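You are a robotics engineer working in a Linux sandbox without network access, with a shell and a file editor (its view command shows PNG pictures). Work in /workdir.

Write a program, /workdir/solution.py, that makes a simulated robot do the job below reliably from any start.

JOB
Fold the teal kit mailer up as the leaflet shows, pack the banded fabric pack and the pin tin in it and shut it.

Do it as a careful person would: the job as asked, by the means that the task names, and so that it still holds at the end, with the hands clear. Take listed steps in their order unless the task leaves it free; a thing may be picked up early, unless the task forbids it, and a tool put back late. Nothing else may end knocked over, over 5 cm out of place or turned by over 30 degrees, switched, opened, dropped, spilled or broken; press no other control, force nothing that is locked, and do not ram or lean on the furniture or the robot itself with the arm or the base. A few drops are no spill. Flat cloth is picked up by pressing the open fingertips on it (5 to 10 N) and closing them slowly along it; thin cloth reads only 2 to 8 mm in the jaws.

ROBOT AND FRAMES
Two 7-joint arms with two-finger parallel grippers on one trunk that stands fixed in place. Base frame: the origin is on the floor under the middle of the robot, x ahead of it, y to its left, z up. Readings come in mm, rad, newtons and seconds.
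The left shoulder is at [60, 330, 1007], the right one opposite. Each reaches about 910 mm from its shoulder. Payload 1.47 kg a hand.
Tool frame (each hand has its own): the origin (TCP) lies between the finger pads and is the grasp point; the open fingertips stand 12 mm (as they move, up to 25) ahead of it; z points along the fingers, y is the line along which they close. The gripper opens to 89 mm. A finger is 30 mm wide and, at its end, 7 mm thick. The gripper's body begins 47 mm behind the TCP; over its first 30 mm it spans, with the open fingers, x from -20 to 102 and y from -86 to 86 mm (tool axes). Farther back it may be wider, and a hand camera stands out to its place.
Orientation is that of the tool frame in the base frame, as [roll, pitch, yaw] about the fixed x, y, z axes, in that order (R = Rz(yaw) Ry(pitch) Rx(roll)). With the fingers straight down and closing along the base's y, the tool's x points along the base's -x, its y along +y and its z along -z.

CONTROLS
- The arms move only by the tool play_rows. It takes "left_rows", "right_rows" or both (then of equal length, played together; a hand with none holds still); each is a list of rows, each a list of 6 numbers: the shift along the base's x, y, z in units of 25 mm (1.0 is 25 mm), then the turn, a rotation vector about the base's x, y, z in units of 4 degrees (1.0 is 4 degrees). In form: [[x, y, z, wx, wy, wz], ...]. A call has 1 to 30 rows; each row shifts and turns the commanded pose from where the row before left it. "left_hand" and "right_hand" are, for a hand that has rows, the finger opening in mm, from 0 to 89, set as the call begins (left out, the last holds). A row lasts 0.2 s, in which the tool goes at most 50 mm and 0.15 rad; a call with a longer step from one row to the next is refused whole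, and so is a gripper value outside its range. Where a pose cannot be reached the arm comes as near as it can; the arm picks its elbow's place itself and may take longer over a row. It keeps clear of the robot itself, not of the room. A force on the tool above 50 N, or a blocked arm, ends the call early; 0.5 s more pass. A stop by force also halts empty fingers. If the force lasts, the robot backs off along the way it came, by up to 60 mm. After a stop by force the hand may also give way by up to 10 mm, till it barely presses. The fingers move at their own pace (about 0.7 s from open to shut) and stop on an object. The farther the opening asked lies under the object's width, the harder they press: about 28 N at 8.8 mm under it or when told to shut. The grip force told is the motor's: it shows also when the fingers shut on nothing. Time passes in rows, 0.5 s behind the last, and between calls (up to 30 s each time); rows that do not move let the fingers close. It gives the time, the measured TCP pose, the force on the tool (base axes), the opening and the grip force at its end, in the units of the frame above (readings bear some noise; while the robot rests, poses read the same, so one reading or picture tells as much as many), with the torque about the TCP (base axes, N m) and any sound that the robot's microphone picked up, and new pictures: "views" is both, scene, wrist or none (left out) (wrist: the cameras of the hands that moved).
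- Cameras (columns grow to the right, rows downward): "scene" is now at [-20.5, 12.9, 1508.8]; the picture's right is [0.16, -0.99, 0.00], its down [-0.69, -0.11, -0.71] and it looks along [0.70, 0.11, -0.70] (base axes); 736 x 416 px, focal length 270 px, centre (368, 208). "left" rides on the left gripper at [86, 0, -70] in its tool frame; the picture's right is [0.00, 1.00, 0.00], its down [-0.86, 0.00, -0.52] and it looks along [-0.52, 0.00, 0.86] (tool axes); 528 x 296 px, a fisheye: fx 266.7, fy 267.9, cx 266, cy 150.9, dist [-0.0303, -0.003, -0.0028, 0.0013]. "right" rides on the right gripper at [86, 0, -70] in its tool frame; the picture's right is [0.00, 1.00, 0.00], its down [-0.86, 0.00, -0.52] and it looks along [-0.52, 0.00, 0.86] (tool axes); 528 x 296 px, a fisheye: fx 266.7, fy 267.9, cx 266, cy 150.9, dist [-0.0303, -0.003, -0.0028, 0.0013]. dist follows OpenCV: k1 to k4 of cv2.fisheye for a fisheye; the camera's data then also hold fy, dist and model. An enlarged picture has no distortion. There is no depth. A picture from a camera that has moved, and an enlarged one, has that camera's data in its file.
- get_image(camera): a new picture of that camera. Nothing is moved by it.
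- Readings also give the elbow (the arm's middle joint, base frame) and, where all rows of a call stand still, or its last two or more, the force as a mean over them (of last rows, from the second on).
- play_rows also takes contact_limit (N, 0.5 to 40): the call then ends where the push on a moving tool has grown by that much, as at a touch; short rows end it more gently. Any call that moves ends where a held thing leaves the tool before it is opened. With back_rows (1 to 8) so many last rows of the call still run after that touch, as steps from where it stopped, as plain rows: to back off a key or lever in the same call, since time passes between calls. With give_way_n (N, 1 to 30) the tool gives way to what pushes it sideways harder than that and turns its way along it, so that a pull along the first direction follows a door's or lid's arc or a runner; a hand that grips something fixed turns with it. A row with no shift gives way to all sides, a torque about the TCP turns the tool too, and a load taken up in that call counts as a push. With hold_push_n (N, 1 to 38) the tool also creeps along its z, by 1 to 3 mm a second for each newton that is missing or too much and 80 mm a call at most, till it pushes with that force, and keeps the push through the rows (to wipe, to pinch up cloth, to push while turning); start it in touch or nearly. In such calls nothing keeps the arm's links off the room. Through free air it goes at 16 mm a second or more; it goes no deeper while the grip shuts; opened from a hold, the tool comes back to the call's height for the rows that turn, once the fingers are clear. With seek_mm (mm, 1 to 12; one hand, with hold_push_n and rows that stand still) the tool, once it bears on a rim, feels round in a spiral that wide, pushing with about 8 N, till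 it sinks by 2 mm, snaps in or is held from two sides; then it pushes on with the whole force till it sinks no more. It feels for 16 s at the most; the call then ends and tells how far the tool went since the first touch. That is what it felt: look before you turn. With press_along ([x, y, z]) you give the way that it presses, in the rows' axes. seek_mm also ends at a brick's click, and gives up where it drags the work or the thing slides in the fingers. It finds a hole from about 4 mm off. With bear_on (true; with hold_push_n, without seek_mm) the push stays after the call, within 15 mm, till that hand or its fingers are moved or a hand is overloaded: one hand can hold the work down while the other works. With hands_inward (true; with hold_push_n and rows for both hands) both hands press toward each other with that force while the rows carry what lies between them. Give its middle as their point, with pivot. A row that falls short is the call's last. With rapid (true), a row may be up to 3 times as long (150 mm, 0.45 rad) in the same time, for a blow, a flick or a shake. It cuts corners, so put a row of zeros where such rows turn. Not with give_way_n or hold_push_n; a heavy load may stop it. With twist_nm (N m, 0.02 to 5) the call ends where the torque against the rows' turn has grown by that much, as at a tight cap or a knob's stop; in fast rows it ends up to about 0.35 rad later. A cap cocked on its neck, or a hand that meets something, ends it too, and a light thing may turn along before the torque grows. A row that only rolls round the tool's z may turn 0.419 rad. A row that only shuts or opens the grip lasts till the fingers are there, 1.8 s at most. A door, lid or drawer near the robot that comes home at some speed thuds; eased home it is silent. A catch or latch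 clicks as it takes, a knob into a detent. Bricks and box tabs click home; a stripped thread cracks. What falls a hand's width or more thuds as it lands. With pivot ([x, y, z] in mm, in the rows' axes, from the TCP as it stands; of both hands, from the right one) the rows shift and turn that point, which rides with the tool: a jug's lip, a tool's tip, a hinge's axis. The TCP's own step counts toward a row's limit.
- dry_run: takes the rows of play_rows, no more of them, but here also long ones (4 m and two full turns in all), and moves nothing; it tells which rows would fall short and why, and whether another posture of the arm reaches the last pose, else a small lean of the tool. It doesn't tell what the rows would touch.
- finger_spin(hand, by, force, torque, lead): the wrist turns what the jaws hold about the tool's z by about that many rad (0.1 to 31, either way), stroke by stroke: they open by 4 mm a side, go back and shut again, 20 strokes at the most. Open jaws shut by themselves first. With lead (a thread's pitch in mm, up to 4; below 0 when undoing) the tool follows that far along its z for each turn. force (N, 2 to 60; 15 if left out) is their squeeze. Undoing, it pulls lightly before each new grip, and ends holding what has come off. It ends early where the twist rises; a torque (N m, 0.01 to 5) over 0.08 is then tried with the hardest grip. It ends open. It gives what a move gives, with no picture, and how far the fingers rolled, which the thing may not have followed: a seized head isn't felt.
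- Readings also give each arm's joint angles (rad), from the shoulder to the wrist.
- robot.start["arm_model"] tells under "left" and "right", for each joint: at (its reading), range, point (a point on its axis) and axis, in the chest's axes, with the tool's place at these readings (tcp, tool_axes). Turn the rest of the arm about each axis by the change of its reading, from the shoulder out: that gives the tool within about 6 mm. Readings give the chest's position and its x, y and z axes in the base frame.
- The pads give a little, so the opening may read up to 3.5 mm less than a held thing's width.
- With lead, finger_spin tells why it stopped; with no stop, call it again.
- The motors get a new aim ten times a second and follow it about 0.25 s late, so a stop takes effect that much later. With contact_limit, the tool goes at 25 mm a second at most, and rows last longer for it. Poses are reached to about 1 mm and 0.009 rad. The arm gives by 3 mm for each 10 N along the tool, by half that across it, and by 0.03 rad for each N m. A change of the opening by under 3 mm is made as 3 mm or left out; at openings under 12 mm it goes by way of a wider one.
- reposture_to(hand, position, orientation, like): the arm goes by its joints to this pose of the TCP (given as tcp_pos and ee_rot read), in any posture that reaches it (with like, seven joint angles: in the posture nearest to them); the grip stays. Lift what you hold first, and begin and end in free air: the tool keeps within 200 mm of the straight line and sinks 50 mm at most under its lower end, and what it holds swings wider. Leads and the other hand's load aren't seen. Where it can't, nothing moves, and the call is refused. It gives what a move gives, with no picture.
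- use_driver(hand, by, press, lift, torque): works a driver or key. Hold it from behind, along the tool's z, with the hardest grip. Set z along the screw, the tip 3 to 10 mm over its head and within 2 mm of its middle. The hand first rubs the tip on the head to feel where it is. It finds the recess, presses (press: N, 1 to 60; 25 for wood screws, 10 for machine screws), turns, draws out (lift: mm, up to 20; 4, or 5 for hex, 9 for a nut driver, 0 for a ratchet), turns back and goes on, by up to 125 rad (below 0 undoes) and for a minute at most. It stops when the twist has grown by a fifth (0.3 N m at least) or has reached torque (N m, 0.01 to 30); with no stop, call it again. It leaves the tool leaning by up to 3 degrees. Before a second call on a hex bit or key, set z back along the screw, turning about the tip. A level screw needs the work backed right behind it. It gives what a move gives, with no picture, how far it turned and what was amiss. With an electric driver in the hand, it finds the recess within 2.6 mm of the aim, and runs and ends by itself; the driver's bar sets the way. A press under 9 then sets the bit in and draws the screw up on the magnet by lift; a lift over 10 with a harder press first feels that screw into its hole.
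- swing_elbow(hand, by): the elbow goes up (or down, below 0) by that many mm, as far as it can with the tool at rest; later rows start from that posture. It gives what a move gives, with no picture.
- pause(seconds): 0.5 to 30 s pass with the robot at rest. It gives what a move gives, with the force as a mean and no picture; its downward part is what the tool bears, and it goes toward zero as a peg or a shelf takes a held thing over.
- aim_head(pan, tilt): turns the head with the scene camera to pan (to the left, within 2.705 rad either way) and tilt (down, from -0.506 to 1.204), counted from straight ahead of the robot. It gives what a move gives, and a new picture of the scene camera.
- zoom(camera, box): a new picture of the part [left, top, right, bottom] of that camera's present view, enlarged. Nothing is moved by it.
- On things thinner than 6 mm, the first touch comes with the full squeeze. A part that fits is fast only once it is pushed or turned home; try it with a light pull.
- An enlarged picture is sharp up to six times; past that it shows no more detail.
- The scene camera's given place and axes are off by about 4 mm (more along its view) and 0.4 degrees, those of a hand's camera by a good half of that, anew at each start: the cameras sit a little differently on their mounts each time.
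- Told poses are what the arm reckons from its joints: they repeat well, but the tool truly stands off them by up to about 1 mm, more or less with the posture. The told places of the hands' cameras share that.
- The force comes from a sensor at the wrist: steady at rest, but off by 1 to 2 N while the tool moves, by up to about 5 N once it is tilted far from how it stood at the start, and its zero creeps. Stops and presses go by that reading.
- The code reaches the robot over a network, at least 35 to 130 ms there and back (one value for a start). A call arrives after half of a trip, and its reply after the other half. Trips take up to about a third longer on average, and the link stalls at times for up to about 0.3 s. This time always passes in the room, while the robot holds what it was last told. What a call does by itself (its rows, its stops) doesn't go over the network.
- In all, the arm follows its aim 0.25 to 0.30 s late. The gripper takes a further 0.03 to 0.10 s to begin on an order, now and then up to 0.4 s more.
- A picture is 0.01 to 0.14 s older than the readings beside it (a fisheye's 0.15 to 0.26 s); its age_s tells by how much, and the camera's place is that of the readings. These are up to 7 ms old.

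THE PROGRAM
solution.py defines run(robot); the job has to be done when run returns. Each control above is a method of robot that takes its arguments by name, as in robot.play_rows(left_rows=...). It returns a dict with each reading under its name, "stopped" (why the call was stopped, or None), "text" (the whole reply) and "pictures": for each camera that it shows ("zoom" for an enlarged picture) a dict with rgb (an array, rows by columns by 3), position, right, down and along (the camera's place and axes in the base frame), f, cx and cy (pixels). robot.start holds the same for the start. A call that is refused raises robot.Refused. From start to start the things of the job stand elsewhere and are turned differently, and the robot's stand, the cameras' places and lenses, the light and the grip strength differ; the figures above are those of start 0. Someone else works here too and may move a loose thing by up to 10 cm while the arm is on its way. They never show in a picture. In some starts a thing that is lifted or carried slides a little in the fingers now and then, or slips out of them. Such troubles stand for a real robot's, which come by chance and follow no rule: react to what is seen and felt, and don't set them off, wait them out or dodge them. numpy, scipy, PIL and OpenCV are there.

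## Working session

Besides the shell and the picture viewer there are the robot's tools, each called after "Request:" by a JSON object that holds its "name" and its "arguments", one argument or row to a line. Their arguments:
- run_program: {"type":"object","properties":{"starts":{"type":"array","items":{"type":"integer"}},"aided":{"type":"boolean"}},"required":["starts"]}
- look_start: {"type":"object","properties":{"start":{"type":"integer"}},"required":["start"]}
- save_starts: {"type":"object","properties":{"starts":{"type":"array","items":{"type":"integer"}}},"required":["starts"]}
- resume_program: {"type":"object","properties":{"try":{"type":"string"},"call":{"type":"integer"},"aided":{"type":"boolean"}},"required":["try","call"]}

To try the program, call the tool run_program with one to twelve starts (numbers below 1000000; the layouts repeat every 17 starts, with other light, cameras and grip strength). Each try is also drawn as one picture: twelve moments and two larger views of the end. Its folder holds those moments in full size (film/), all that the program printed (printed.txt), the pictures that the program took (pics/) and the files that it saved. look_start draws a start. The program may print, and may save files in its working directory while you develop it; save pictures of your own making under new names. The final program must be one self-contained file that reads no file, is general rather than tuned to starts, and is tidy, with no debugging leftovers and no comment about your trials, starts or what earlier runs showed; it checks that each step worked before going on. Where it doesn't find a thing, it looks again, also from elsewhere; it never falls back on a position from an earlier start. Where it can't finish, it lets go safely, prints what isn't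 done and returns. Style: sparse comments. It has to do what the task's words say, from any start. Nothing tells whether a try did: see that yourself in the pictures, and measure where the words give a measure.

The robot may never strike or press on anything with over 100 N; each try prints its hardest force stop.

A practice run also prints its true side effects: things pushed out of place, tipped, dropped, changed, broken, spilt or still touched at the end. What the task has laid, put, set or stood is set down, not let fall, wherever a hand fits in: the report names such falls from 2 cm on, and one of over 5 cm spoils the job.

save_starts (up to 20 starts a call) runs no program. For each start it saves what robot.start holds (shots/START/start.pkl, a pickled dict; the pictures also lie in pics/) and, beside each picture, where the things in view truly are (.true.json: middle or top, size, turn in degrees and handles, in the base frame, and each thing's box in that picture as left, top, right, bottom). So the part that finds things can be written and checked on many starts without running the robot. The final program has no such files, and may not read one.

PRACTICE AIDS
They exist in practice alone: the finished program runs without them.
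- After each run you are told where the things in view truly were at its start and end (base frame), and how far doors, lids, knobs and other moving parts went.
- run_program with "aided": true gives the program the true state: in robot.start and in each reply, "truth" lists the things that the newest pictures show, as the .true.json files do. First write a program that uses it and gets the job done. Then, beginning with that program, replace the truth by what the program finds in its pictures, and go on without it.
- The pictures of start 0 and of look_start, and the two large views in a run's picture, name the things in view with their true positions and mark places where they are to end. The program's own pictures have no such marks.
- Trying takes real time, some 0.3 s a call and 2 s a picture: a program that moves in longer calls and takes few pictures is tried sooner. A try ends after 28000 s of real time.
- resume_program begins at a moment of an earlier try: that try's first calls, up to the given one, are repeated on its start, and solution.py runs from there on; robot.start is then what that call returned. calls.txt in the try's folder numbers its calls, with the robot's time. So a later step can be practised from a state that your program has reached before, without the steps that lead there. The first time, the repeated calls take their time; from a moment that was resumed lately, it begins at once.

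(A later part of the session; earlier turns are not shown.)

```bash
cd /workdir/dev; cat c_vision.py d_poses.py
```

```text
# Seeing

def rim(outline, step=6):
    corners = np.array([(*p, 0) for p in outline], float)
    return np.concatenate([np.linspace(a, b, int(np.linalg.norm(b - a) / step) + 1, endpoint=False)
                           for a, b in zip(corners, np.roll(corners, -1, 0))])


def oblong(u0, u1, half, high=0):
    return rim(both([(u0, half), (u1, half)]), 4) + high * Z


# An ear's lower edge is left out, as it lines up with the side panel's.
RIMS = {name: np.array([p for p in rim(panel[3]) if 'ear' not in name or abs(p[0]) > 90]) for name, panel in PANELS.items()}


def carried(name):
    return [name] + [n for child, panel in PANELS.items() if panel[0] == name for n in carried(child)]


def ramp(value, low, high):
    return np.clip((value - low) / (high - low), 0, 1)


def teal(r, g, b):
    return ramp((np.minimum(g, b) - r) / (np.minimum(g, b) + 12), .05, .3)


def dark(r, g, b):
    light = np.maximum(r, g)
    return 1 - ramp(light / np.median(light), .25, .65)


def pink(r, g, b):
    return ramp((np.minimum(r, b) - g) / (np.maximum(r, g) + 20), -.12, .12)


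def label(r, g, b):
    """High on the tin's white label, low on its gold rim."""
    low = np.minimum(r, b)
    grey, yellow = low / (np.maximum(r, g) + 10), (np.minimum(r, g) - b) / (g + 20)
    white = ramp(grey / np.median(grey), 1.05, 1.3) * ramp(low / np.median(low), .8, 1.25)
    return (white - ramp(yellow - np.median(yellow), .08, .25)) / 2


class View:
    def __init__(self, picture, correction=np.eye(4)):
        self.picture, self.eye = picture, apply(correction, picture['position'])
        self.axes = correction[:3, :3] @ np.transpose([picture[k] for k in ('right', 'down', 'along')])
        self.planes = cv2.split(picture['rgb'].astype(np.float32))

    def project(self, points):
        p, ray = self.picture, (points - self.eye) @ self.axes
        if p.get('model') == 'fisheye':
            off = np.hypot(ray[..., :1], ray[..., 1:2]) + 1e-9
            angle = np.arctan2(off, ray[..., 2:])
            scale = angle * np.polyval([*p['dist'][::-1], 1], angle ** 2) / off
        else:
            scale = 1 / np.maximum(ray[..., 2:], 1)
        return ray[..., :2] * scale * (p['f'], p.get('fy', p['f'])) + (p['cx'] - .5, p['cy'] - .5)

    def sample(self, image, points):
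        return cv2.remap(image, self.project(points).astype(np.float32), None, cv2.INTER_LINEAR)

    def slope(self, tint, blur, point):
        """The tint's gradient, blurred by `blur` mm at that point and scaled to 1 on a clean edge."""
        sigma = max(.8, blur * self.picture['f'] / np.linalg.norm(point - self.eye))
        image = cv2.GaussianBlur(tint(*self.planes).astype(np.float32), (0, 0), sigma)
        return np.dstack(np.gradient(image)[::-1]) * np.float32(2.5 * sigma)

    def contrast(self, slope, loops, shifts=np.zeros((1, 3))):
        """For each shift, how clearly the tint begins at these closed lines."""
        normals = []
        for loop in loops:
            q = self.project(loop)
            n = (np.roll(q, -1, 0) - np.roll(q, 1, 0))[:, ::-1] * (1, -1)
            normals.append(-np.sign((n * (q - q.mean(0))).sum()) * n / (np.linalg.norm(n, axis=1)[:, None] + 1e-6))
        return (self.sample(slope, np.concatenate(loops) + shifts[:, None]) * np.concatenate(normals)).sum(2).mean(1)

    def match(self, tint, loops, pose, reach, swing, blur):
        """Shifts and turns `pose` on the level till the loops fit; gives it with its contrast."""
        points = np.concatenate(loops)
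        middle = points.mean(0)
        size = np.linalg.norm((points - middle)[:, :2], axis=1).mean()
        while blur > .3:
            slope, notch = self.slope(tint, max(blur, 1.2), apply(pose, middle)), np.degrees(blur / size)
            steps = blur * np.arange(-(reach // blur), reach // blur + 1)
            shifts, found = np.array([(x, y, 0) for x in steps for y in steps]), []
            for angle in notch * np.arange(-(swing // notch), swing // notch + 1):
                turned = pose @ turn(Z, angle, middle)
                fit = self.contrast(slope, [apply(turned, loop) for loop in loops], shifts)
                found.append((fit.max(), shift(*shifts[fit.argmax()]) @ turned))
            fit, pose = max(found, key=lambda f: f[0])
            reach, swing, blur = 1.6 * blur, min(swing, 1.6 * notch), blur / 2
        return pose, fit

    def faces(self, box, folds, names=PANELS):
        """The rims of the panels' faces that are turned to the camera, in the box's frame."""
        poses = {name: panel_pose(name, folds) for name in names}
        return [apply(T, RIMS[name] + CARD * Z * (apply(inv(box @ T), self.eye)[2] > MID)) for name, T in poses.items()]

    def angle(self, box, folds, name, low=-10, high=110):
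        slope, angles = self.slope(teal, 1.6, box[:3, 3]), np.arange(low, high + 1)
        fits = [self.contrast(slope, [apply(box, f) for f in self.faces(box, {**folds, name: a}, carried(name))])[0]
                for a in angles]
        return angles[np.argmax(fits)]

    def table_edge(self):
        xs, ys = np.arange(280., 560), np.arange(-450., 450, 3)
        shade = np.log(self.sample(self.planes[0], np.stack(np.broadcast_arrays(xs[:, None], ys, TOP), -1)) + 5)
        rise = np.median(shade[6:] - shade[:-6], axis=1)
        last = np.flatnonzero(rise > .4 * rise.max())[-1]
        return xs[last - 5 + np.argmax(rise[last - 5:last + 1])] + 3


# Hand poses in the box's frame

def front_push(angle, out=50):
    point = apply(panel_pose('front', {'front': angle}), (-HALF_DEEP - out, -45, 0))
    return tool(point, vec(.55, .65, -1), X, (15, 0, tip(0)))


def front_grip(hand, wall):
    grip = tool(vec(-HALF_DEEP - 45, 45, MID), vec(cos(22), -sin(22), 0), Y)
    return sided(panel_pose('front', {'front': wall}) @ grip, hand)


def wing_hold(back):
    slant = np.interp(back, [0, 38, 70], [-10, 12, 20])
    return panel_pose('lid', {'back': back}) @ tool(vec(190, 112, MID), vec(-sin(slant), -cos(slant), 0), -X)


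def back_push(angle):
    wall = panel_pose('back', {'back': angle})
    off, lean, out = (np.interp(angle, [76, 135], k) for k in ([15, 50], [63, 55], [46, 38]))
    along = wall[:3, :3] @ vec(-cos(off) * cos(lean), -cos(off) * sin(lean), sin(off))
    return against(apply(wall, (HALF_DEEP + out, 66, 0)), -wall[:3, 2], along, X)


def ear_push(hand, end, angle):
    if end == 'back':
        wall, u = np.interp(angle, [-35, 20, 90, 155], [72, 88, 88, 76]), HALF_DEEP + np.interp(angle, [-30, 40], [28, 18])
        along = vec(np.interp(angle, [-30, 0, 60, 155], [-.1, .1, .2, .35]), np.interp(angle, [60, 120], [-1.3, -.8]), -1)
    else:
        wall, u, along = 86, -HALF_DEEP - 22, vec(0, -.6, -1)
    ear = panel_pose(f'left {end} ear', {end: wall, f'left {end} ear': angle})
    point = apply(ear, (u, 85 + np.interp(angle, [0, 50, 100, 155], [36, 31, 36, 40]), 0))
    return sided(against(point, -ear[:3, 2], along, -X), hand)


def roll_push(hand, fold, opening=0):
    """Pose whose inward finger bears on the inner wall when the side's three creases add up to `fold`."""
    rolled = max(0, fold - 90) / 2
    wall = panel_pose('left inner', {'left outer': min(fold, 90), 'left top': rolled, 'left inner': rolled})
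    out = np.interp(fold, [180, 245, 250, 270], [40, 55, 56, 50])
    point = apply(wall, (np.interp(fold, [30, 100], [-32, 0]), 158.2 + out, 0))
    lean = np.interp(fold, [20, 90, 180, 225], [50, 25, 18, 0])
    twist = np.interp(fold, [25, 90, 180, 215], [80, 20, 10, 0])
    T = (shift(*point) @ turn(Y, np.interp(fold, [18, 50], [-25, 0])) @ turn(X, -lean)
         @ tool(0 * Z, -Z, vec(-cos(twist), -sin(twist), 0), (0, -opening / 2, tip(opening))))
    finger = apply(T, np.minimum(FINGERTIP, (99, 0, 99)) + (0, -opening / 2, tip(opening) - tip(0)))
    return sided(shift(*-wall[:3, 2] * ((finger - point) @ wall[:3, 2]).max()) @ T, hand)


def tuck_grip(hand, fold=0):
    grip = tool(vec(TUCK_CREASE + 5, 20, MID), vec(-cos(15), -sin(15), 0), Y, (15, 0, tip(0)))
    return sided(panel_pose('tuck', {'back': 89, 'tuck': fold}) @ grip, hand)


def wing_push(hand, angle):
    wing = panel_pose('left wing', {'back': 89, 'left wing': angle})
    point = apply(wing, (184, 77.3 + np.interp(angle, [0, 50, 100, 160], [34, 30, 32, 38]), 0))
    along = vec(np.interp(angle, [-15, 60, 160], [-.25, 0, .3]), -1, -.45)
    return sided(against(point, -wing[:3, 2], along, X), hand)


def lid_push(lid, back, lean, opening=54):
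    """Open jaws astride the lid's edge, the far finger on the lid, `back` mm from the tuck flap's crease."""
    point = apply(panel_pose('lid', {'back': 89, 'lid': lid}), (TUCK_CREASE - back, 0, 0))
    return tool(point, vec(-sin(lean), 0, -cos(lean)), Y, (0, opening / 2, tip(opening)))


def flap_push(lid, tuck, opening=54):
    """The same, with the near finger bending the tuck flap."""
    u, _, z = apply(panel_pose('tuck', {'tuck': tuck}), (TUCK_CREASE + 35, 0, 0))
    slope = np.degrees(np.arcsin(z / opening))
    return lid_push(lid, TUCK_CREASE - u + opening * cos(slope), 91 - lid - slope, opening)


def item_grip(width, along=vec(sin(9), 0, -cos(9))):
    T = tool(0 * Z, along, -X, tip(width) * Z)
    corners = [(x, y * (width / 2 + 4), tip(width)) for x in (-15, 15) for y in (-1, 1)]
    return shift(z=3.5 - apply(T, corners)[:, 2].min()) @ T
```

```bash
cd /workdir/dev; cat e_job.py
```

```text
# The job

Item = namedtuple('Item', 'name width place tint loops')
ITEMS = {L: Item('fabric pack', 52, 32, pink, [oblong(-50, -19, 26, 18), oblong(19, 50, 26, 18)]),
         R: Item('pin tin', 42, -38, label, [oblong(-27, 27, 17, 18)])}


class Job(Rig):
    def __init__(self, robot):
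        super().__init__(robot)
        self.correction, self.folds, self.carrying = np.eye(4), {}, {}

    def look(self, point, half):
        """The scene camera's picture, enlarged to `half` mm on either side of the point."""
        frame = vec(*self.wide.picture['rgb'].shape[1::-1])
        size = frame * min(.5, half * self.wide.picture['f'] / np.linalg.norm(point - self.wide.eye) / frame[0])
        middle = np.clip(self.wide.project(point), size, frame - size)
        reply = self.call('zoom', camera='scene', box=[round(float(k)) for k in (*middle - size, *middle + size)])
        return View(reply['pictures']['zoom'], self.correction)

    def stand_off(self, *hands):
        self.move({hand: shift(*vec(340, 470 * SIDE[hand], TOP + 260) - self.aim[hand][:3, 3]) @ self.aim[hand]
                   for hand in hands})

    def calibrate(self):
        """Corrects the scene camera's place by where it sees the fingertips."""
        for hand in SIDE:
            self.park(hand)
        picture = self.call('aim_head', pan=0., tilt=.87)['pictures']['scene']
        self.correction, self.wide = np.eye(4), View(picture)
        eye, tips, sights = self.wide.eye, [], []
        spots = {hand: vec(490, 130 * s, TOP + 60) for hand, s in SIDE.items()}
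        self.move({hand: tool(spots[hand], vec(0, -s, -1), s * np.cross(vec(0, -s, -1), spots[hand] - eye), tip(0) * Z)
                   for hand, s in SIDE.items()}, grip={L: 0, R: 0}, rest=2)
        for hand in SIDE:
            pose = self.pose(hand)
            face = 4.5 * np.sign(apply(inv(pose), eye)[1])
            finger = apply(pose, [(x, face, z) for z, x, _ in oblong(-12, tip(0), 15) if z > -12])
            error, fit = self.look(spots[hand], 170).match(dark, [finger], np.eye(4), 22, 0, 3)
            check(fit > .4, 'the fingertips are not seen')
            tips.append(finger.mean(0))
            sights.append(unit(apply(error, tips[-1]) - eye))

        def moved(p):
            return shift(*p[:3] * 5) @ turn(X, p[3] * .4, eye) @ turn(Y, p[4] * .4, eye) @ turn(Z, p[5] * .4, eye)

        self.correction = moved(least_squares(
            lambda p: np.r_[p, np.cross(sights, apply(inv(moved(p)), tips) - eye).ravel() / .4], np.zeros(6)).x)
        self.wide = View(picture, self.correction)
        self.move({hand: sided(tool(vec(400, 360, TOP + 240), -Z, X), hand) for hand in SIDE})
        self.stand_off(L, R)
        self.edge = self.look(vec(450, 0, TOP), 600).table_edge()
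        self.home = shift(np.clip(480, self.edge + 60, self.edge + 80), 0, TOP)

    def locate(self, *creases):
        """Finds the mailer near where it was, and then the angles of these creases."""
        view = self.look(apply(self.box, (50, 0, 0)), 390)
        box, fit = view.match(teal, view.faces(self.box, self.folds), self.box, 120, 30, 8)
        check(fit > .08, 'the mailer is not seen')
        loose = [name for wall in ('front', 'back') if self.folds.get(wall, 90) != 90 for name in carried(wall)]
        sure = [name for name in PANELS if name not in loose + carried('lid') * ('back' in self.folds)]
        self.box, _ = view.match(teal, view.faces(box, self.folds, sure), box, 6, 2, 2)
        for name in creases:
            self.folds[name] = view.angle(self.box, self.folds, name)
        return self.box

    def find_item(self, hand, guess=None):
        item, s = ITEMS[hand], SIDE[hand]
        if guess is None:
            self.stand_off(hand)
            middle = shift(580, 330 * s, TOP)
            guess, _ = self.look(middle[:3, 3], 480).match(item.tint, item.loops, middle, 250, 90, 5)
        pose, fit = self.look(guess[:3, 3], 200).match(item.tint, item.loops, guess, 6, 6, 2)
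        check(fit > .12, f'the {item.name} is not seen')
        return pose if (s * yaw(pose) - 10) % 360 < 180 else pose @ turn(Z, 180)

    def pick(self, hand):
        item = ITEMS[hand]
        self.park(hand, -90)
        pose, grip = self.find_item(hand), item_grip(item.width)
        self.go(hand, shift(z=110) @ pose @ grip, grip=item.width + 28)
        pose = self.find_item(hand, pose)
        self.go(hand, shift(z=24) @ pose @ grip, step=25)
        self.go(hand, pose @ grip, step=5, contact_limit=8)
        check(abs(self.grip(hand, item.width - 7) - item.width) < 4.5, f'the {item.name} is not in the fingers')
        self.carrying[hand] = grip
        return grip

    def set_aside(self, hand):
        item, s = ITEMS[hand], SIDE[hand]
        grip = self.carrying[hand] if hand in self.carrying else self.pick(hand)
        spot = shift(self.edge + 80, 470 * s, TOP) @ turn(Z, 60 * s) @ grip
        self.go(hand, [shift(z=12) @ self.aim[hand], shift(z=12) @ spot], step=25)
        self.go(hand, shift(z=-1) @ spot, step=3, contact_limit=4, may_stop=True)
        check(self.width(hand) > item.width - 4.5, f'the {item.name} slipped out')
        del self.carrying[hand]
        self.leave(hand, item.width + 24, 100)

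    def slide_blank(self):
        """Drags the flat blank under two fingertips till its front wall overhangs the table's edge."""
        goal, middle = shift(self.edge + 46, 0, TOP), vec(35, 0, 0)
        self.stand_off(L, R)
        view, guess = self.look(vec(560, 0, TOP), 560), shift(540, 0, TOP)
        self.box, _ = view.match(teal, view.faces(guess, {}), guess, 220, 180, 14)
        for _ in range(20):
            centre, off = apply(self.locate(), middle), yaw(goal @ inv(self.box))
            way = apply(goal, middle) - centre
            if abs(off) < 3 and abs(way[0]) < 5 and abs(way[1]) < 15:
                break
            off = np.clip(off, -30, 30) * (np.linalg.norm(way) < 90)
            way *= min(1, 75 / np.linalg.norm(way))
            paths = {hand: [tool(centre + k * way + apply(turn(Z, k * off), s * 90 * Y) + (CARD + 1) * Z,
                                 vec(.35, -.3 * s, -1), X, 29 * Z) for k in np.linspace(-.3, 1.2, 7)]
                     for hand, s in SIDE.items()}
            self.move({hand: [shift(z=60) @ p[0], shift(z=4) @ p[0]] for hand, p in paths.items()}, grip={L: 0, R: 0})
            self.move({hand: self.aim[hand] for hand in SIDE}, rest=5, hold_push_n=8, press_along=[0, 0, -1])
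            self.aim.update({hand: p[0] for hand, p in paths.items()})
            self.move({hand: p[1:] for hand, p in paths.items()}, step=10, hold_push_n=8, press_along=[0, 0, -1])
            self.ease({L: 40 * Z, R: 40 * Z})
            self.stand_off(L, R)
            self.box = shift(*way) @ turn(Z, off, centre) @ self.box
        else:
            raise Trouble('the blank does not follow the fingers')

    def hold_down(self, hand, pose, opening=0):
        self.go(hand, [shift(z=70) @ pose, shift(z=5) @ pose], grip=opening)
        self.press(hand, 24, rest=7, bear_on=True)

    def fold_front(self):
        for hand in SIDE:
            self.park(hand)
        box = self.locate()
        self.hold_down(L, box @ tool(vec(22, 40, CARD), vec(0, -.5, -1), X, 27 * Z))
        first = self.folds.get('front', 0) - 30
        start = box @ front_push(first, 85)
        self.go(R, [shift(z=150) @ start, start], grip=0)
        self.go(R, [box @ front_push(a) for a in (first, *span(first, 125, 10))], step=15)
        self.press(R, 13, box[:3, :3] @ unit(X - Z), rest=12)
        self.wait(30)
        self.ease({R: box[:3, :3] @ vec(-14, 0, 14)})
        self.go(R, [box @ front_push(a) for a in span(125, 50, 10)], step=15)
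        self.ease({L: 40 * Z, R: vec(-30, -20, 40)})
        for hand in SIDE:
            self.leave(hand)
        self.folds['front'] = 80
        self.locate('front')
        check(self.folds['front'] > 76, 'the front wall does not stand')

    def hold_front(self, hand, wall):
        """Takes the mailer by its front wall and brings it home, the wall at this angle."""
        self.park(hand, 90)
        pose = self.locate('front') @ front_grip(hand, self.folds['front'])
        self.go(hand, [backed(pose, 130), backed(pose, 55)], grip=40)
        self.go(hand, pose, step=15)
        self.pinch(hand, 'front wall')
        self.go(hand, self.home @ front_grip(hand, wall), step=12)
        self.box = self.home
        return self.aim[hand]

    def pinch(self, hand, name):
        check(1.5 < self.grip(hand, 0) < 5, f'the {name} is not in the fingers')

    def raise_back(self):
        """Tips the blank so that the other hand gets at a lid wing, and swings the back wall up by it."""
        self.park(L, 140)
        home, hold = self.home, inv(self.home) @ self.hold_front(R, 83)

        def tipped(k):
            return home @ turn(X, 20 * k, (0, -220, 0))

        def wing(k):
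            return tipped(k) @ turn(Y, 26 * k - 20, (-HALF_DEEP, 0, MID)) @ wing_hold(0)

        self.go(R, [tipped(k) @ hold for k in span(0, 1, .1)], step=10)
        self.go(L, [shift(-40, 0, 50) @ backed(wing(1), 110), backed(wing(1), 60)], grip=55)
        self.go(L, wing(1), step=15)
        self.pinch(L, 'lid wing')
        self.go(L, self.aim[L], grip=14, rest=3, may_stop=True)
        self.move({R: [tipped(k) @ hold for k in span(1, 0, .07)], L: [wing(k) for k in span(1, 0, .07)]}, step=20)
        self.move({}, grip={L: 22, R: 40}, rest=3)
        base = home @ sided(tool(vec(5, 20, CARD), vec(.1, -.3, -1), Y, 28 * Z), R)
        self.go(R, [backed(self.aim[R], 70), shift(z=75) @ base])
        self.go(R, shift(-4, 0, 35) @ base, grip=0)
        self.go(R, shift(z=4) @ base, step=5)
        self.press(R, 15, bear_on=True)
        self.go(L, [home @ wing_hold(a) for a in (*span(33, 82, 5), *span(82, 42, 5))], step=15)
        self.ease({R: 90 * Z})
        self.hold_side(home)
        self.go(L, [home @ wing_hold(a) for a in span(42, 146, 5)], grip=14, step=15, rest=3)
        self.go(L, [home @ wing_hold(a) for a in span(146, 76, 5)], step=20)
        self.leave(L, 40, 80)
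        self.leave(R)
        self.folds['back'] = 72
        self.locate('back')
        check(self.folds['back'] > 55, 'the back wall does not stand')

    def hold_side(self, box):
        self.hold_down(R, box @ sided(tool(vec(0, 175, CARD), vec(0, -.5, -1), Y, (tip(72) + 5) * Z), R), 72)

    def get_behind(self, box):
        start = box @ back_push(min(68, self.folds['back'] - 4))
        way_in = [shift(0, 120, 90) @ start, shift(0, 90, 0) @ start, start]
        self.go(L, way_in, grip=0, step=25)
        return way_in[::-1]

    def crease_back(self):
        self.park(L)
        self.park(R, 90)
        box = self.locate('back')
        self.hold_side(box)
        way_out = self.get_behind(box)
        self.go(L, [box @ back_push(a) for a in span(68, 136, 7)], step=12)
        self.press(L, 26, rest=14)
        self.wait(30)
        self.ease({L: vec(8, 0, 24)})
        self.go(L, [box @ back_push(a) for a in span(125, 68, 7)] + way_out, step=15)
        self.park(L)
        self.leave(R)
        self.locate('back')
        check(self.folds['back'] > 83, 'the back wall does not stand upright')

    def fold_ears(self, hand):
        box, ears = self.home, {f'{hand} back ear': 'back', f'{hand} front ear': 'front'}
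        self.park(hand, 140)
        self.hold_front(OTHER[hand], 86)
        for name, end in ears.items():
            first = -35 if end == 'back' else -18
            start = box @ ear_push(hand, end, first)
            self.go(hand, [backed(start, 130), backed(start, 50)], grip=0)
            self.go(hand, start, step=20)
            self.go(hand, [box @ ear_push(hand, end, a) for a in span(first, 155, 9)], step=12, rest=3)
            self.go(hand, [box @ ear_push(hand, end, a) for a in span(155, 110, 15)], step=12)
            self.go(hand, shift(0, SIDE[hand] * 30, 90) @ self.aim[hand], step=20)
            self.folds[name] = 85
        self.leave(hand)
        self.leave(OTHER[hand], 40, roll=90)
        self.locate('front', 'back', *ears)
        check(min(self.folds[name] for name in ears) > 70, f'the {hand} ears do not stay in')

    def right_back(self):
        self.park(L)
        self.locate('back')
        self.hold_front(R, 86)
        way_out = self.get_behind(self.home)
        self.go(L, [self.home @ back_push(a) for a in span(68, 93, 5)], step=8, rest=2)
        self.go(L, way_out, step=20)
        self.park(L)
        self.leave(R, 40, roll=90)
        self.locate('back')
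        check(self.folds['back'] > 84, 'the back wall leans')

    def roll_side(self, hand):
        box, holder, near = self.home, OTHER[hand], shift(self.edge + 8, 0, TOP)
        self.park(hand, -100)
        hold = self.hold_front(holder, 88)
        self.go(holder, near @ front_grip(holder, 88), step=15)
        start, out = near @ roll_push(hand, -5), shift(y=SIDE[hand] * 50)
        self.go(hand, [shift(z=120) @ out @ start, out @ start], grip=0)
        self.go(hand, start, step=20)
        self.go(hand, [near @ roll_push(hand, a) for a in span(-5, 20, 6)], step=15)
        self.move({holder: hold, hand: box @ roll_push(hand, 20)}, step=15)
        self.go(hand, [box @ roll_push(hand, a) for a in span(20, 92, 7)], step=15)
        self.go(hand, box @ roll_push(hand, 92, 54), grip=54, step=10)
        self.go(hand, [box @ roll_push(hand, a, 54) for a in span(92, 180, 8)], step=10)
        for fold, opening in ((205, 52), (225, 47), (240, 40), (250, 31)):
            self.go(hand, box @ roll_push(hand, fold, opening), grip=opening, step=4, may_stop=True)
        clicks = self.clicks
        self.go(hand, box @ roll_push(hand, 270, 10), grip=0, step=3, rest=4, may_stop=True)
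        check(7 < self.width(hand) < 13, f'the {hand} wall does not roll over')
        self.press(hand, 32, rest=12, may_stop=True)
        self.grip(hand, 24)
        self.ease({hand: 75 * Z})
        top = box @ sided(tool(vec(0, 84, HIGH + CARD), -Z, -X, tip(0) * Z), hand)
        self.go(hand, shift(z=18) @ top, grip=0, rest=3)
        self.go(hand, shift(z=4) @ top, step=7)
        self.press(hand, 25, rest=9)
        self.ease({hand: 50 * Z})
        self.leave(hand, roll=-90)
        self.leave(holder, 40, roll=90)
        check(self.clicks - clicks > 1, f'the tabs of the {hand} wall do not click home')
        self.folds.update({f'{hand} {name}': 90 for name in ('outer', 'top', 'inner')})

    def pack(self, hand):
        item, s = ITEMS[hand], SIDE[hand]
        self.folds.update(front=90, back=90)
        grip = self.pick(hand)
        box = self.locate()

        def inside(u, high):
            return box @ shift(u, item.place, CARD + high) @ turn(X, 10 * s, (0, -s * item.width / 2, 0)) @ grip

        self.go(hand, shift(z=100) @ self.aim[hand], step=25)
        self.go(hand, [box @ shift(-30, s * 220, 100) @ turn(Z, s * 45) @ grip,
                       box @ shift(-12, item.place, 100) @ grip, inside(-8, 72)], step=30)
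        self.go(hand, [inside(6, 70), inside(4, 60), inside(4, 6)], step=8)
        self.go(hand, inside(4, -3), step=2, contact_limit=3, may_stop=True)
        check(self.width(hand) > item.width - 4.5, f'the {item.name} slipped out')
        check(gap(self.aim[hand], inside(4, 0)) < 5, f'the {item.name} does not go in')
        del self.carrying[hand]
        self.grip(hand, item.width + 7)
        self.go(hand, shift(*box[:3, :3] @ vec(-8, -s * 10, 60)) @ self.aim[hand], step=15)
        self.go(hand, shift(-20, 0, 100) @ self.aim[hand])
        self.park(hand, -90)

    def hold_tuck(self, hand, box):
        hold = box @ tuck_grip(hand)
        self.park(hand, 90)
        self.go(hand, [shift(z=110) @ hold, backed(hold, 65)], grip=55)
        self.go(hand, hold, step=20)
        self.pinch(hand, 'tuck flap')
        self.go(hand, shift(z=-1.5) @ hold, rest=1)

    def fold_wing(self, hand):
        name = hand + ' wing'
        self.park(hand)
        box = self.locate()
        self.hold_tuck(OTHER[hand], box)
        start = box @ wing_push(hand, -18)
        self.go(hand, [backed(start, 130), backed(start, 50)], grip=0)
        self.go(hand, start, step=20)
        self.go(hand, [box @ wing_push(hand, a) for a in span(-18, 168, 9)], step=12, rest=3)
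        self.wait(8)
        self.go(hand, [box @ wing_push(hand, a) for a in span(168, 72, 12)], step=12)
        self.leave(hand, back=100)
        self.leave(OTHER[hand], 55, roll=90)
        self.folds[name] = 99
        self.locate('lid', name)
        check(self.folds[name] > 87, f'the {name} does not stay folded')

    def hold_rim(self, box):
        self.park(R)
        self.hold_down(R, box @ sided(against(vec(-8, 83, HIGH + CARD), Z, vec(0, -.9, -1), X), R))

    def fold_tuck(self):
        box = self.locate()
        self.hold_tuck(L, box)
        self.hold_rim(box)
        self.go(L, [box @ shift(z=-2) @ tuck_grip(L, a) for a in span(0, 106, 5)], step=15, rest=3)
        self.go(L, [box @ shift(z=-1) @ tuck_grip(L, a) for a in span(106, 58, 8)], step=25)
        self.leave(L, 30, 90, roll=90)
        self.leave(R)
        self.folds['tuck'] = 56
        self.locate('lid', 'tuck')
        check(self.folds['tuck'] > 42, 'the tuck flap does not stay folded')

    def shut_lid(self):
        self.park(L, 90)
        box = self.locate()
        self.hold_rim(box)
        start = box @ lid_push(-6, 22, 10, 85)
        self.go(L, [shift(0, 60, 100) @ start, shift(z=70) @ start], grip=85)
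        self.go(L, start, step=20)
        self.go(L, [box @ lid_push(a, 24, 10 + a / 4, 85) for a in span(-6, 35, 5)] + [box @ lid_push(50, 20, 20)], step=12)
        self.grip(L, 54)
        path = ([flap_push(np.interp(a, [60, 100, 114], [50, 52, 56]), a) for a in span(56, 114, 5)]
                + [flap_push(a, 114) for a in span(56, 69, 2)])
        self.go(L, [box @ pose for pose in path], step=6)
        self.go(L, [box @ lid_push(69 + 3 * k, 52 - 32 * k, 25 * k - 15) for k in span(0, 1, .15)], step=6, may_stop=True)
        self.go(L, [box @ lid_push(a, 20, 6) for a in span(72, 92, 2)], step=5, rest=2, may_stop=True)
        self.leave(L)
        self.leave(R)
        self.folds['lid'] = 90
        self.locate('lid')
        check(self.folds['lid'] > 86, 'the lid does not stay shut')

    def let_go(self):
        for hand in SIDE:
            if hand in self.carrying and self.width(hand) > ITEMS[hand].width - 4.5:
                self.set_aside(hand)
            self.carrying.pop(hand, None)
            self.leave(hand, min(89, self.width(hand) + 16))

    def attempt(self, step, *args):
        for _ in range(3):
            try:
                step(*args)
                return True
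            except Trouble as trouble:
                print('Trouble:', trouble)
                with suppress(Trouble):
                    self.let_go()
        return False


def run(robot):
    job = Job(robot)
    plan = [('find the table', job.calibrate),
            ('move the fabric pack aside', job.set_aside, L),
            ('move the pin tin aside', job.set_aside, R),
            ('slide the blank to the edge', job.slide_blank),
            ('fold the front wall up', job.fold_front),
            ('fold the back wall up', job.raise_back),
            ('crease the back wall', job.crease_back),
            ('fold the right ears in', job.fold_ears, R),
            ('fold the left ears in', job.fold_ears, L),
            ('set the back wall upright', job.right_back),
            ('roll the left wall over', job.roll_side, L),
            ('roll the right wall over', job.roll_side, R),
            ('pack the fabric pack', job.pack, L),
            ('pack the pin tin', job.pack, R),
            ('fold the left wing', job.fold_wing, L),
            ('fold the right wing', job.fold_wing, R),
            ('fold the tuck flap', job.fold_tuck),
            ('shut the lid', job.shut_lid)]
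    for i, (_, *step) in enumerate(plan):
        if not job.attempt(*step):
            print('Not done:', ', '.join(name for name, *_ in plan[i:]))
            return
    print('The mailer is folded, packed and shut.')
```

```bash
cd /workdir/dev; cat z_dev.py build.sh st.py sum.sh ld.py
```

```text
# ---- dev only
import time, traceback
np.set_printoptions(precision=1, suppress=True, linewidth=220)
TR = {}
def short(n):
    n = n.replace('teal kit mailer', '').strip() or 'base'
    for a, b in (('wall top', 'top'), (' wall', ''), ('lid wing', 'wing'), ('tuck flap', 'tuck'), ('banded fabric ', ''), ('pin ', '')): n = n.replace(a, b)
    return n
def abbr(n):
    w = n.split(); return ''.join(k[0] for k in w[:-1]) + w[-1][:3]
LOG = open('log.txt', 'w')
def log(*a):
    print(*a, file=LOG); LOG.flush()
_print = print
def print(*a, **k):
    if 'file' not in k: _print(*a, file=LOG)
    _print(*a, **k)
_call = Rig.call
def call(s, name, **a):
    s.n = getattr(s, 'n', 0) + 1
    r = _call(s, name, **a)
    if r.get('truth'):
        s.seen = {short(t['name']): t for t in r['truth']}; TR.update(s.seen)
    if name in ('get_image', 'zoom', 'dry_run'): return r
    hs = [h for h in SIDE if h + '_rows' in a or a.get('hand') == h]
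    ex = [l for l in r['text'].split('\n') if not l.startswith(('left_', 'right_', 'time', 'chest', 'head pan', 'left joints', 'right joints', 'taken'))]
    ex = [e for e in ex if "changed by as much" not in e and "still press" not in e]
    who = [f.name for f in traceback.extract_stack() if f.name not in ('call', 'move', 'go', 'attempt', 'run', '<module>', 'wrapped')][-2:]
    log(f"#{s.n} t{r['time']:.0f} {'.'.join(who)} " + ' '.join(f"{h[0]} p{s.pose(h)[:3,3].round()} F{s.force(h).round()} w{s.width(h)}" for h in hs), ('  !! ' + ' | '.join(ex)[:200]) if ex else '')
    return r
Rig.call = call
def true_box():
    m = TR['base']
    return shift(*m['centre'][:2], 740) @ turn(Z, m['yaw'] + 90)
def state(s):
    return ' '.join(f"{abbr(n)}={round(t['now'])}" for n, t in sorted(getattr(s, 'seen', {}).items()) if 'now' in t and abs(t['now']) > 1.5)
_match = View.match
def match(s, tint, loops, pose, reach, swing, blur):
    t = time.process_time(); r = _match(s, tint, loops, pose, reach, swing, blur)
    log(f'   = match {tint.__name__} reach {reach} -> {r[0][:3, 3]} yaw {yaw(r[0]):.1f} fit {r[1]:.3f} ({time.process_time() - t:.1f}s)')
    return r
View.match = match
_locate = Job.locate
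def locate(s, *creases):
    b = _locate(s, *creases)
    est = ' '.join(f'{abbr(n)}={s.folds[n]}' for n in creases)
    err = f'err {(b - true_box())[:2, 3]} {yaw(b @ inv(true_box())):.1f}' if 'base' in TR else ''
    log(f'   > #{s.n} box {b[:2, 3]} {yaw(b):.1f} {err} est {est} | {state(s)}')
    return b
Job.locate = locate
_find = Job.find_item
def find_item(s, hand, *a, **k):
    p = _find(s, hand, *a, **k); t = TR.get('pack' if hand == L else 'tin')
    log(f'   > #{s.n} {ITEMS[hand].name} {p[:2, 3]} {yaw(p):.1f}', f"err {p[:2, 3] - t['centre'][:2]} {(yaw(p) - t['yaw'] + 90) % 180 - 90:.1f}" if t else '')
    return p
Job.find_item = find_item
from PIL import Image
def peek(s, name=None, half=160, cam=None, at=(0, 0, 40)):
    pic = s.call('get_image', camera=cam)['pictures'][cam] if cam else s.look(apply(s.box, at), half).picture
    if name: Image.fromarray(pic['rgb']).save(name + '.png')
    b = TR['base']; log(f"   > #{s.n} {name or ''} true {b['centre']} {b['yaw'] + 90} tilt {b['tilt']} | {state(s)}")
Job.peek = peek
def restore(s, d):
    s.correction, s.edge, s.box, s.folds = np.array(d['correction']), d['edge'], np.array(d['box']), d['folds']
    s.home = shift(np.clip(480, s.edge + 60, s.edge + 80), 0, TOP)
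    s.wide = View(s.call('get_image', camera='scene')['pictures']['scene'], s.correction)
    return s
_attempt = Job.attempt
def attempt(s, step, *args):
    global START
    if START:
        if (step.__name__, *args) != START[0]: return True
        restore(s, START[1]); START = None
    log(f'== #{getattr(s, "n", 0)} {step.__name__} {args}')
    if hasattr(s, 'edge'):
        log('STATE', (getattr(s, 'n', 0), (step.__name__, *args), dict(correction=s.correction.round(5).tolist(), edge=float(s.edge), box=getattr(s, 'box', s.home).round(4).tolist(), folds={k: int(v) for k, v in s.folds.items()})))
    if STOP in (step.__name__, (step.__name__, *args)): raise Stop
    return _attempt(s, step, *args)
Job.attempt = attempt
class Stop(Exception): pass
STOP, START = None, None
_run = run
def run(robot):
    try: _run(robot)
    except Stop: pass
#!/bin/bash
# build.sh final | build.sh [extra dev lines]
cd /workdir/dev
cat a_motion.py b_blank.py c_vision.py d_poses.py e_job.py > final.py
if [ "$1" == final ]; then cp final.py ../solution.py; else { cat final.py z_dev.py; echo "$1"; } > ../solution.py; fi
python3 -m py_compile ../solution.py && rm -rf ../__pycache__
# st.py run step [arg] -> prints "START=..." and the call number on stderr
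import sys,ast
run,key=sys.argv[1],tuple(sys.argv[2:])
for l in open(f'/workdir/runs/{run}/log.txt'):
    if l.startswith('STATE'):
        n,k,d=ast.literal_eval(l[6:])
        if k==key: print(f'START={(k,d)!r}'); print('resume at call',n,'(+offset if that run was itself resumed)',file=sys.stderr); break
#!/bin/bash
# sum.sh run [pattern]
for d in /workdir/runs/$1*; do echo "--- $(basename $d)"; grep -E "${2:-^==|   >|!!|Trouble}" $d/log.txt | sed 's/; the commanded.*//; s/approached as far as the arm can//' | awk '/^==/{h=$2" "$3 $4 $5; next} {print substr(h" "$0,1,210); h="  "}' ; done
from final import *
import json,pickle,glob
from PIL import Image
np.set_printoptions(precision=1, suppress=True, linewidth=220)
def load(f):
    f=f[:-4] if f.endswith('.png') else f
    p=json.load(open(f+'.json')); p['rgb']=np.array(Image.open(f+'.png').convert('RGB')); return p
def pics(run): return sorted(glob.glob(f'/workdir/runs/{run}/pics/*.png'))
def truth(f): return {t['name']:t for t in json.load(open(f[:-4]+'.true.json'))['things']}
def draw(v,loops,im=None,col=(255,0,0)):
    im=v.picture['rgb'].copy() if im is None else im
    for l in loops: cv2.polylines(im,[np.round(v.project(l)*16).astype(np.int32)],True,col,1,cv2.LINE_AA,4)
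    return im
def calib(run):
    fs=[f for f in pics(run) if 'zoom' in f][:2]
    tips,sights=[],[]
    for f,(hand,s) in zip(fs,SIDE.items()):
        v=View(load(f)); eye=v.eye; spot=vec(490,130*s,TOP+60)
        pose=tool(spot, vec(0, -s, -1), s * np.cross(vec(0, -s, -1), spot - eye), tip(0) * Z)
        face = 4.5 * np.sign(apply(inv(pose), eye)[1])
        finger = apply(pose, [(x, face, z) for z, x, _ in oblong(-12, tip(0), 15) if z > -12])
        error, fit = v.match(dark, [finger], np.eye(4), 22, 0, 3)
        calib.info=getattr(calib,'info','')+f'{error[:2,3]} {fit:.2f} '
        tips.append(finger.mean(0)); sights.append(unit(apply(error, tips[-1]) - eye))
    def moved(p):
        return shift(*p[:3] * 5) @ turn(X, p[3] * .4, eye) @ turn(Y, p[4] * .4, eye) @ turn(Z, p[5] * .4, eye)
    p=least_squares(lambda p: np.r_[p, np.cross(sights, apply(inv(moved(p)), tips) - eye).ravel() / .4], np.zeros(6)).x
    calib.info+=f'p {p}'
    return moved(p)
def zoom_of(run,n):
    ns=[int(l.split()[0]) for l in open(f'/workdir/runs/{run}/calls.txt') if l.split()[-1]=='zoom']
    return [f for f in pics(run) if 'zoom' in f][ns.index(n)]
def fitbox(v,box,folds,creases):
    folds=dict(folds)
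    box, fit = v.match(teal, v.faces(box, folds), box, 120, 30, 8)
    loose = [name for wall in ('front', 'back') if folds.get(wall, 90) != 90 for name in carried(wall)]
    sure = [name for name in PANELS if name not in loose + carried('lid') * ('back' in folds)]
    box, f2 = v.match(teal, v.faces(box, folds, sure), box, 6, 2, 2)
    for name in creases: folds[name] = v.angle(box, folds, name)
    print(box[:2,3],round(yaw(box),1),round(fit,3),round(f2,3),{n:int(folds[n]) for n in creases})
    return box,folds
import ast
def state_of(run,n):
    out=None
    for l in open(f'/workdir/runs/{run}/log.txt'):
        if l.startswith('STATE'):
            m,k,d=ast.literal_eval(l[6:])
            if m<n: out=d
    return out
def case(run,n,**more):
    d=state_of(run,n); v=View(load(zoom_of(run,n)),np.array(d['correction']))
    l=[l for l in open(f'/workdir/runs/{run}/log.txt') if f'> #{n} box' in l][0]
    x,y=map(float,l.split('[')[1].split(']')[0].split()); a=float(l.split(']')[1].split()[0])
    return v,shift(x,y,TOP)@turn(Z,a),{**d['folds'],**{k.replace('_',' '):x for k,x in more.items()}}
```

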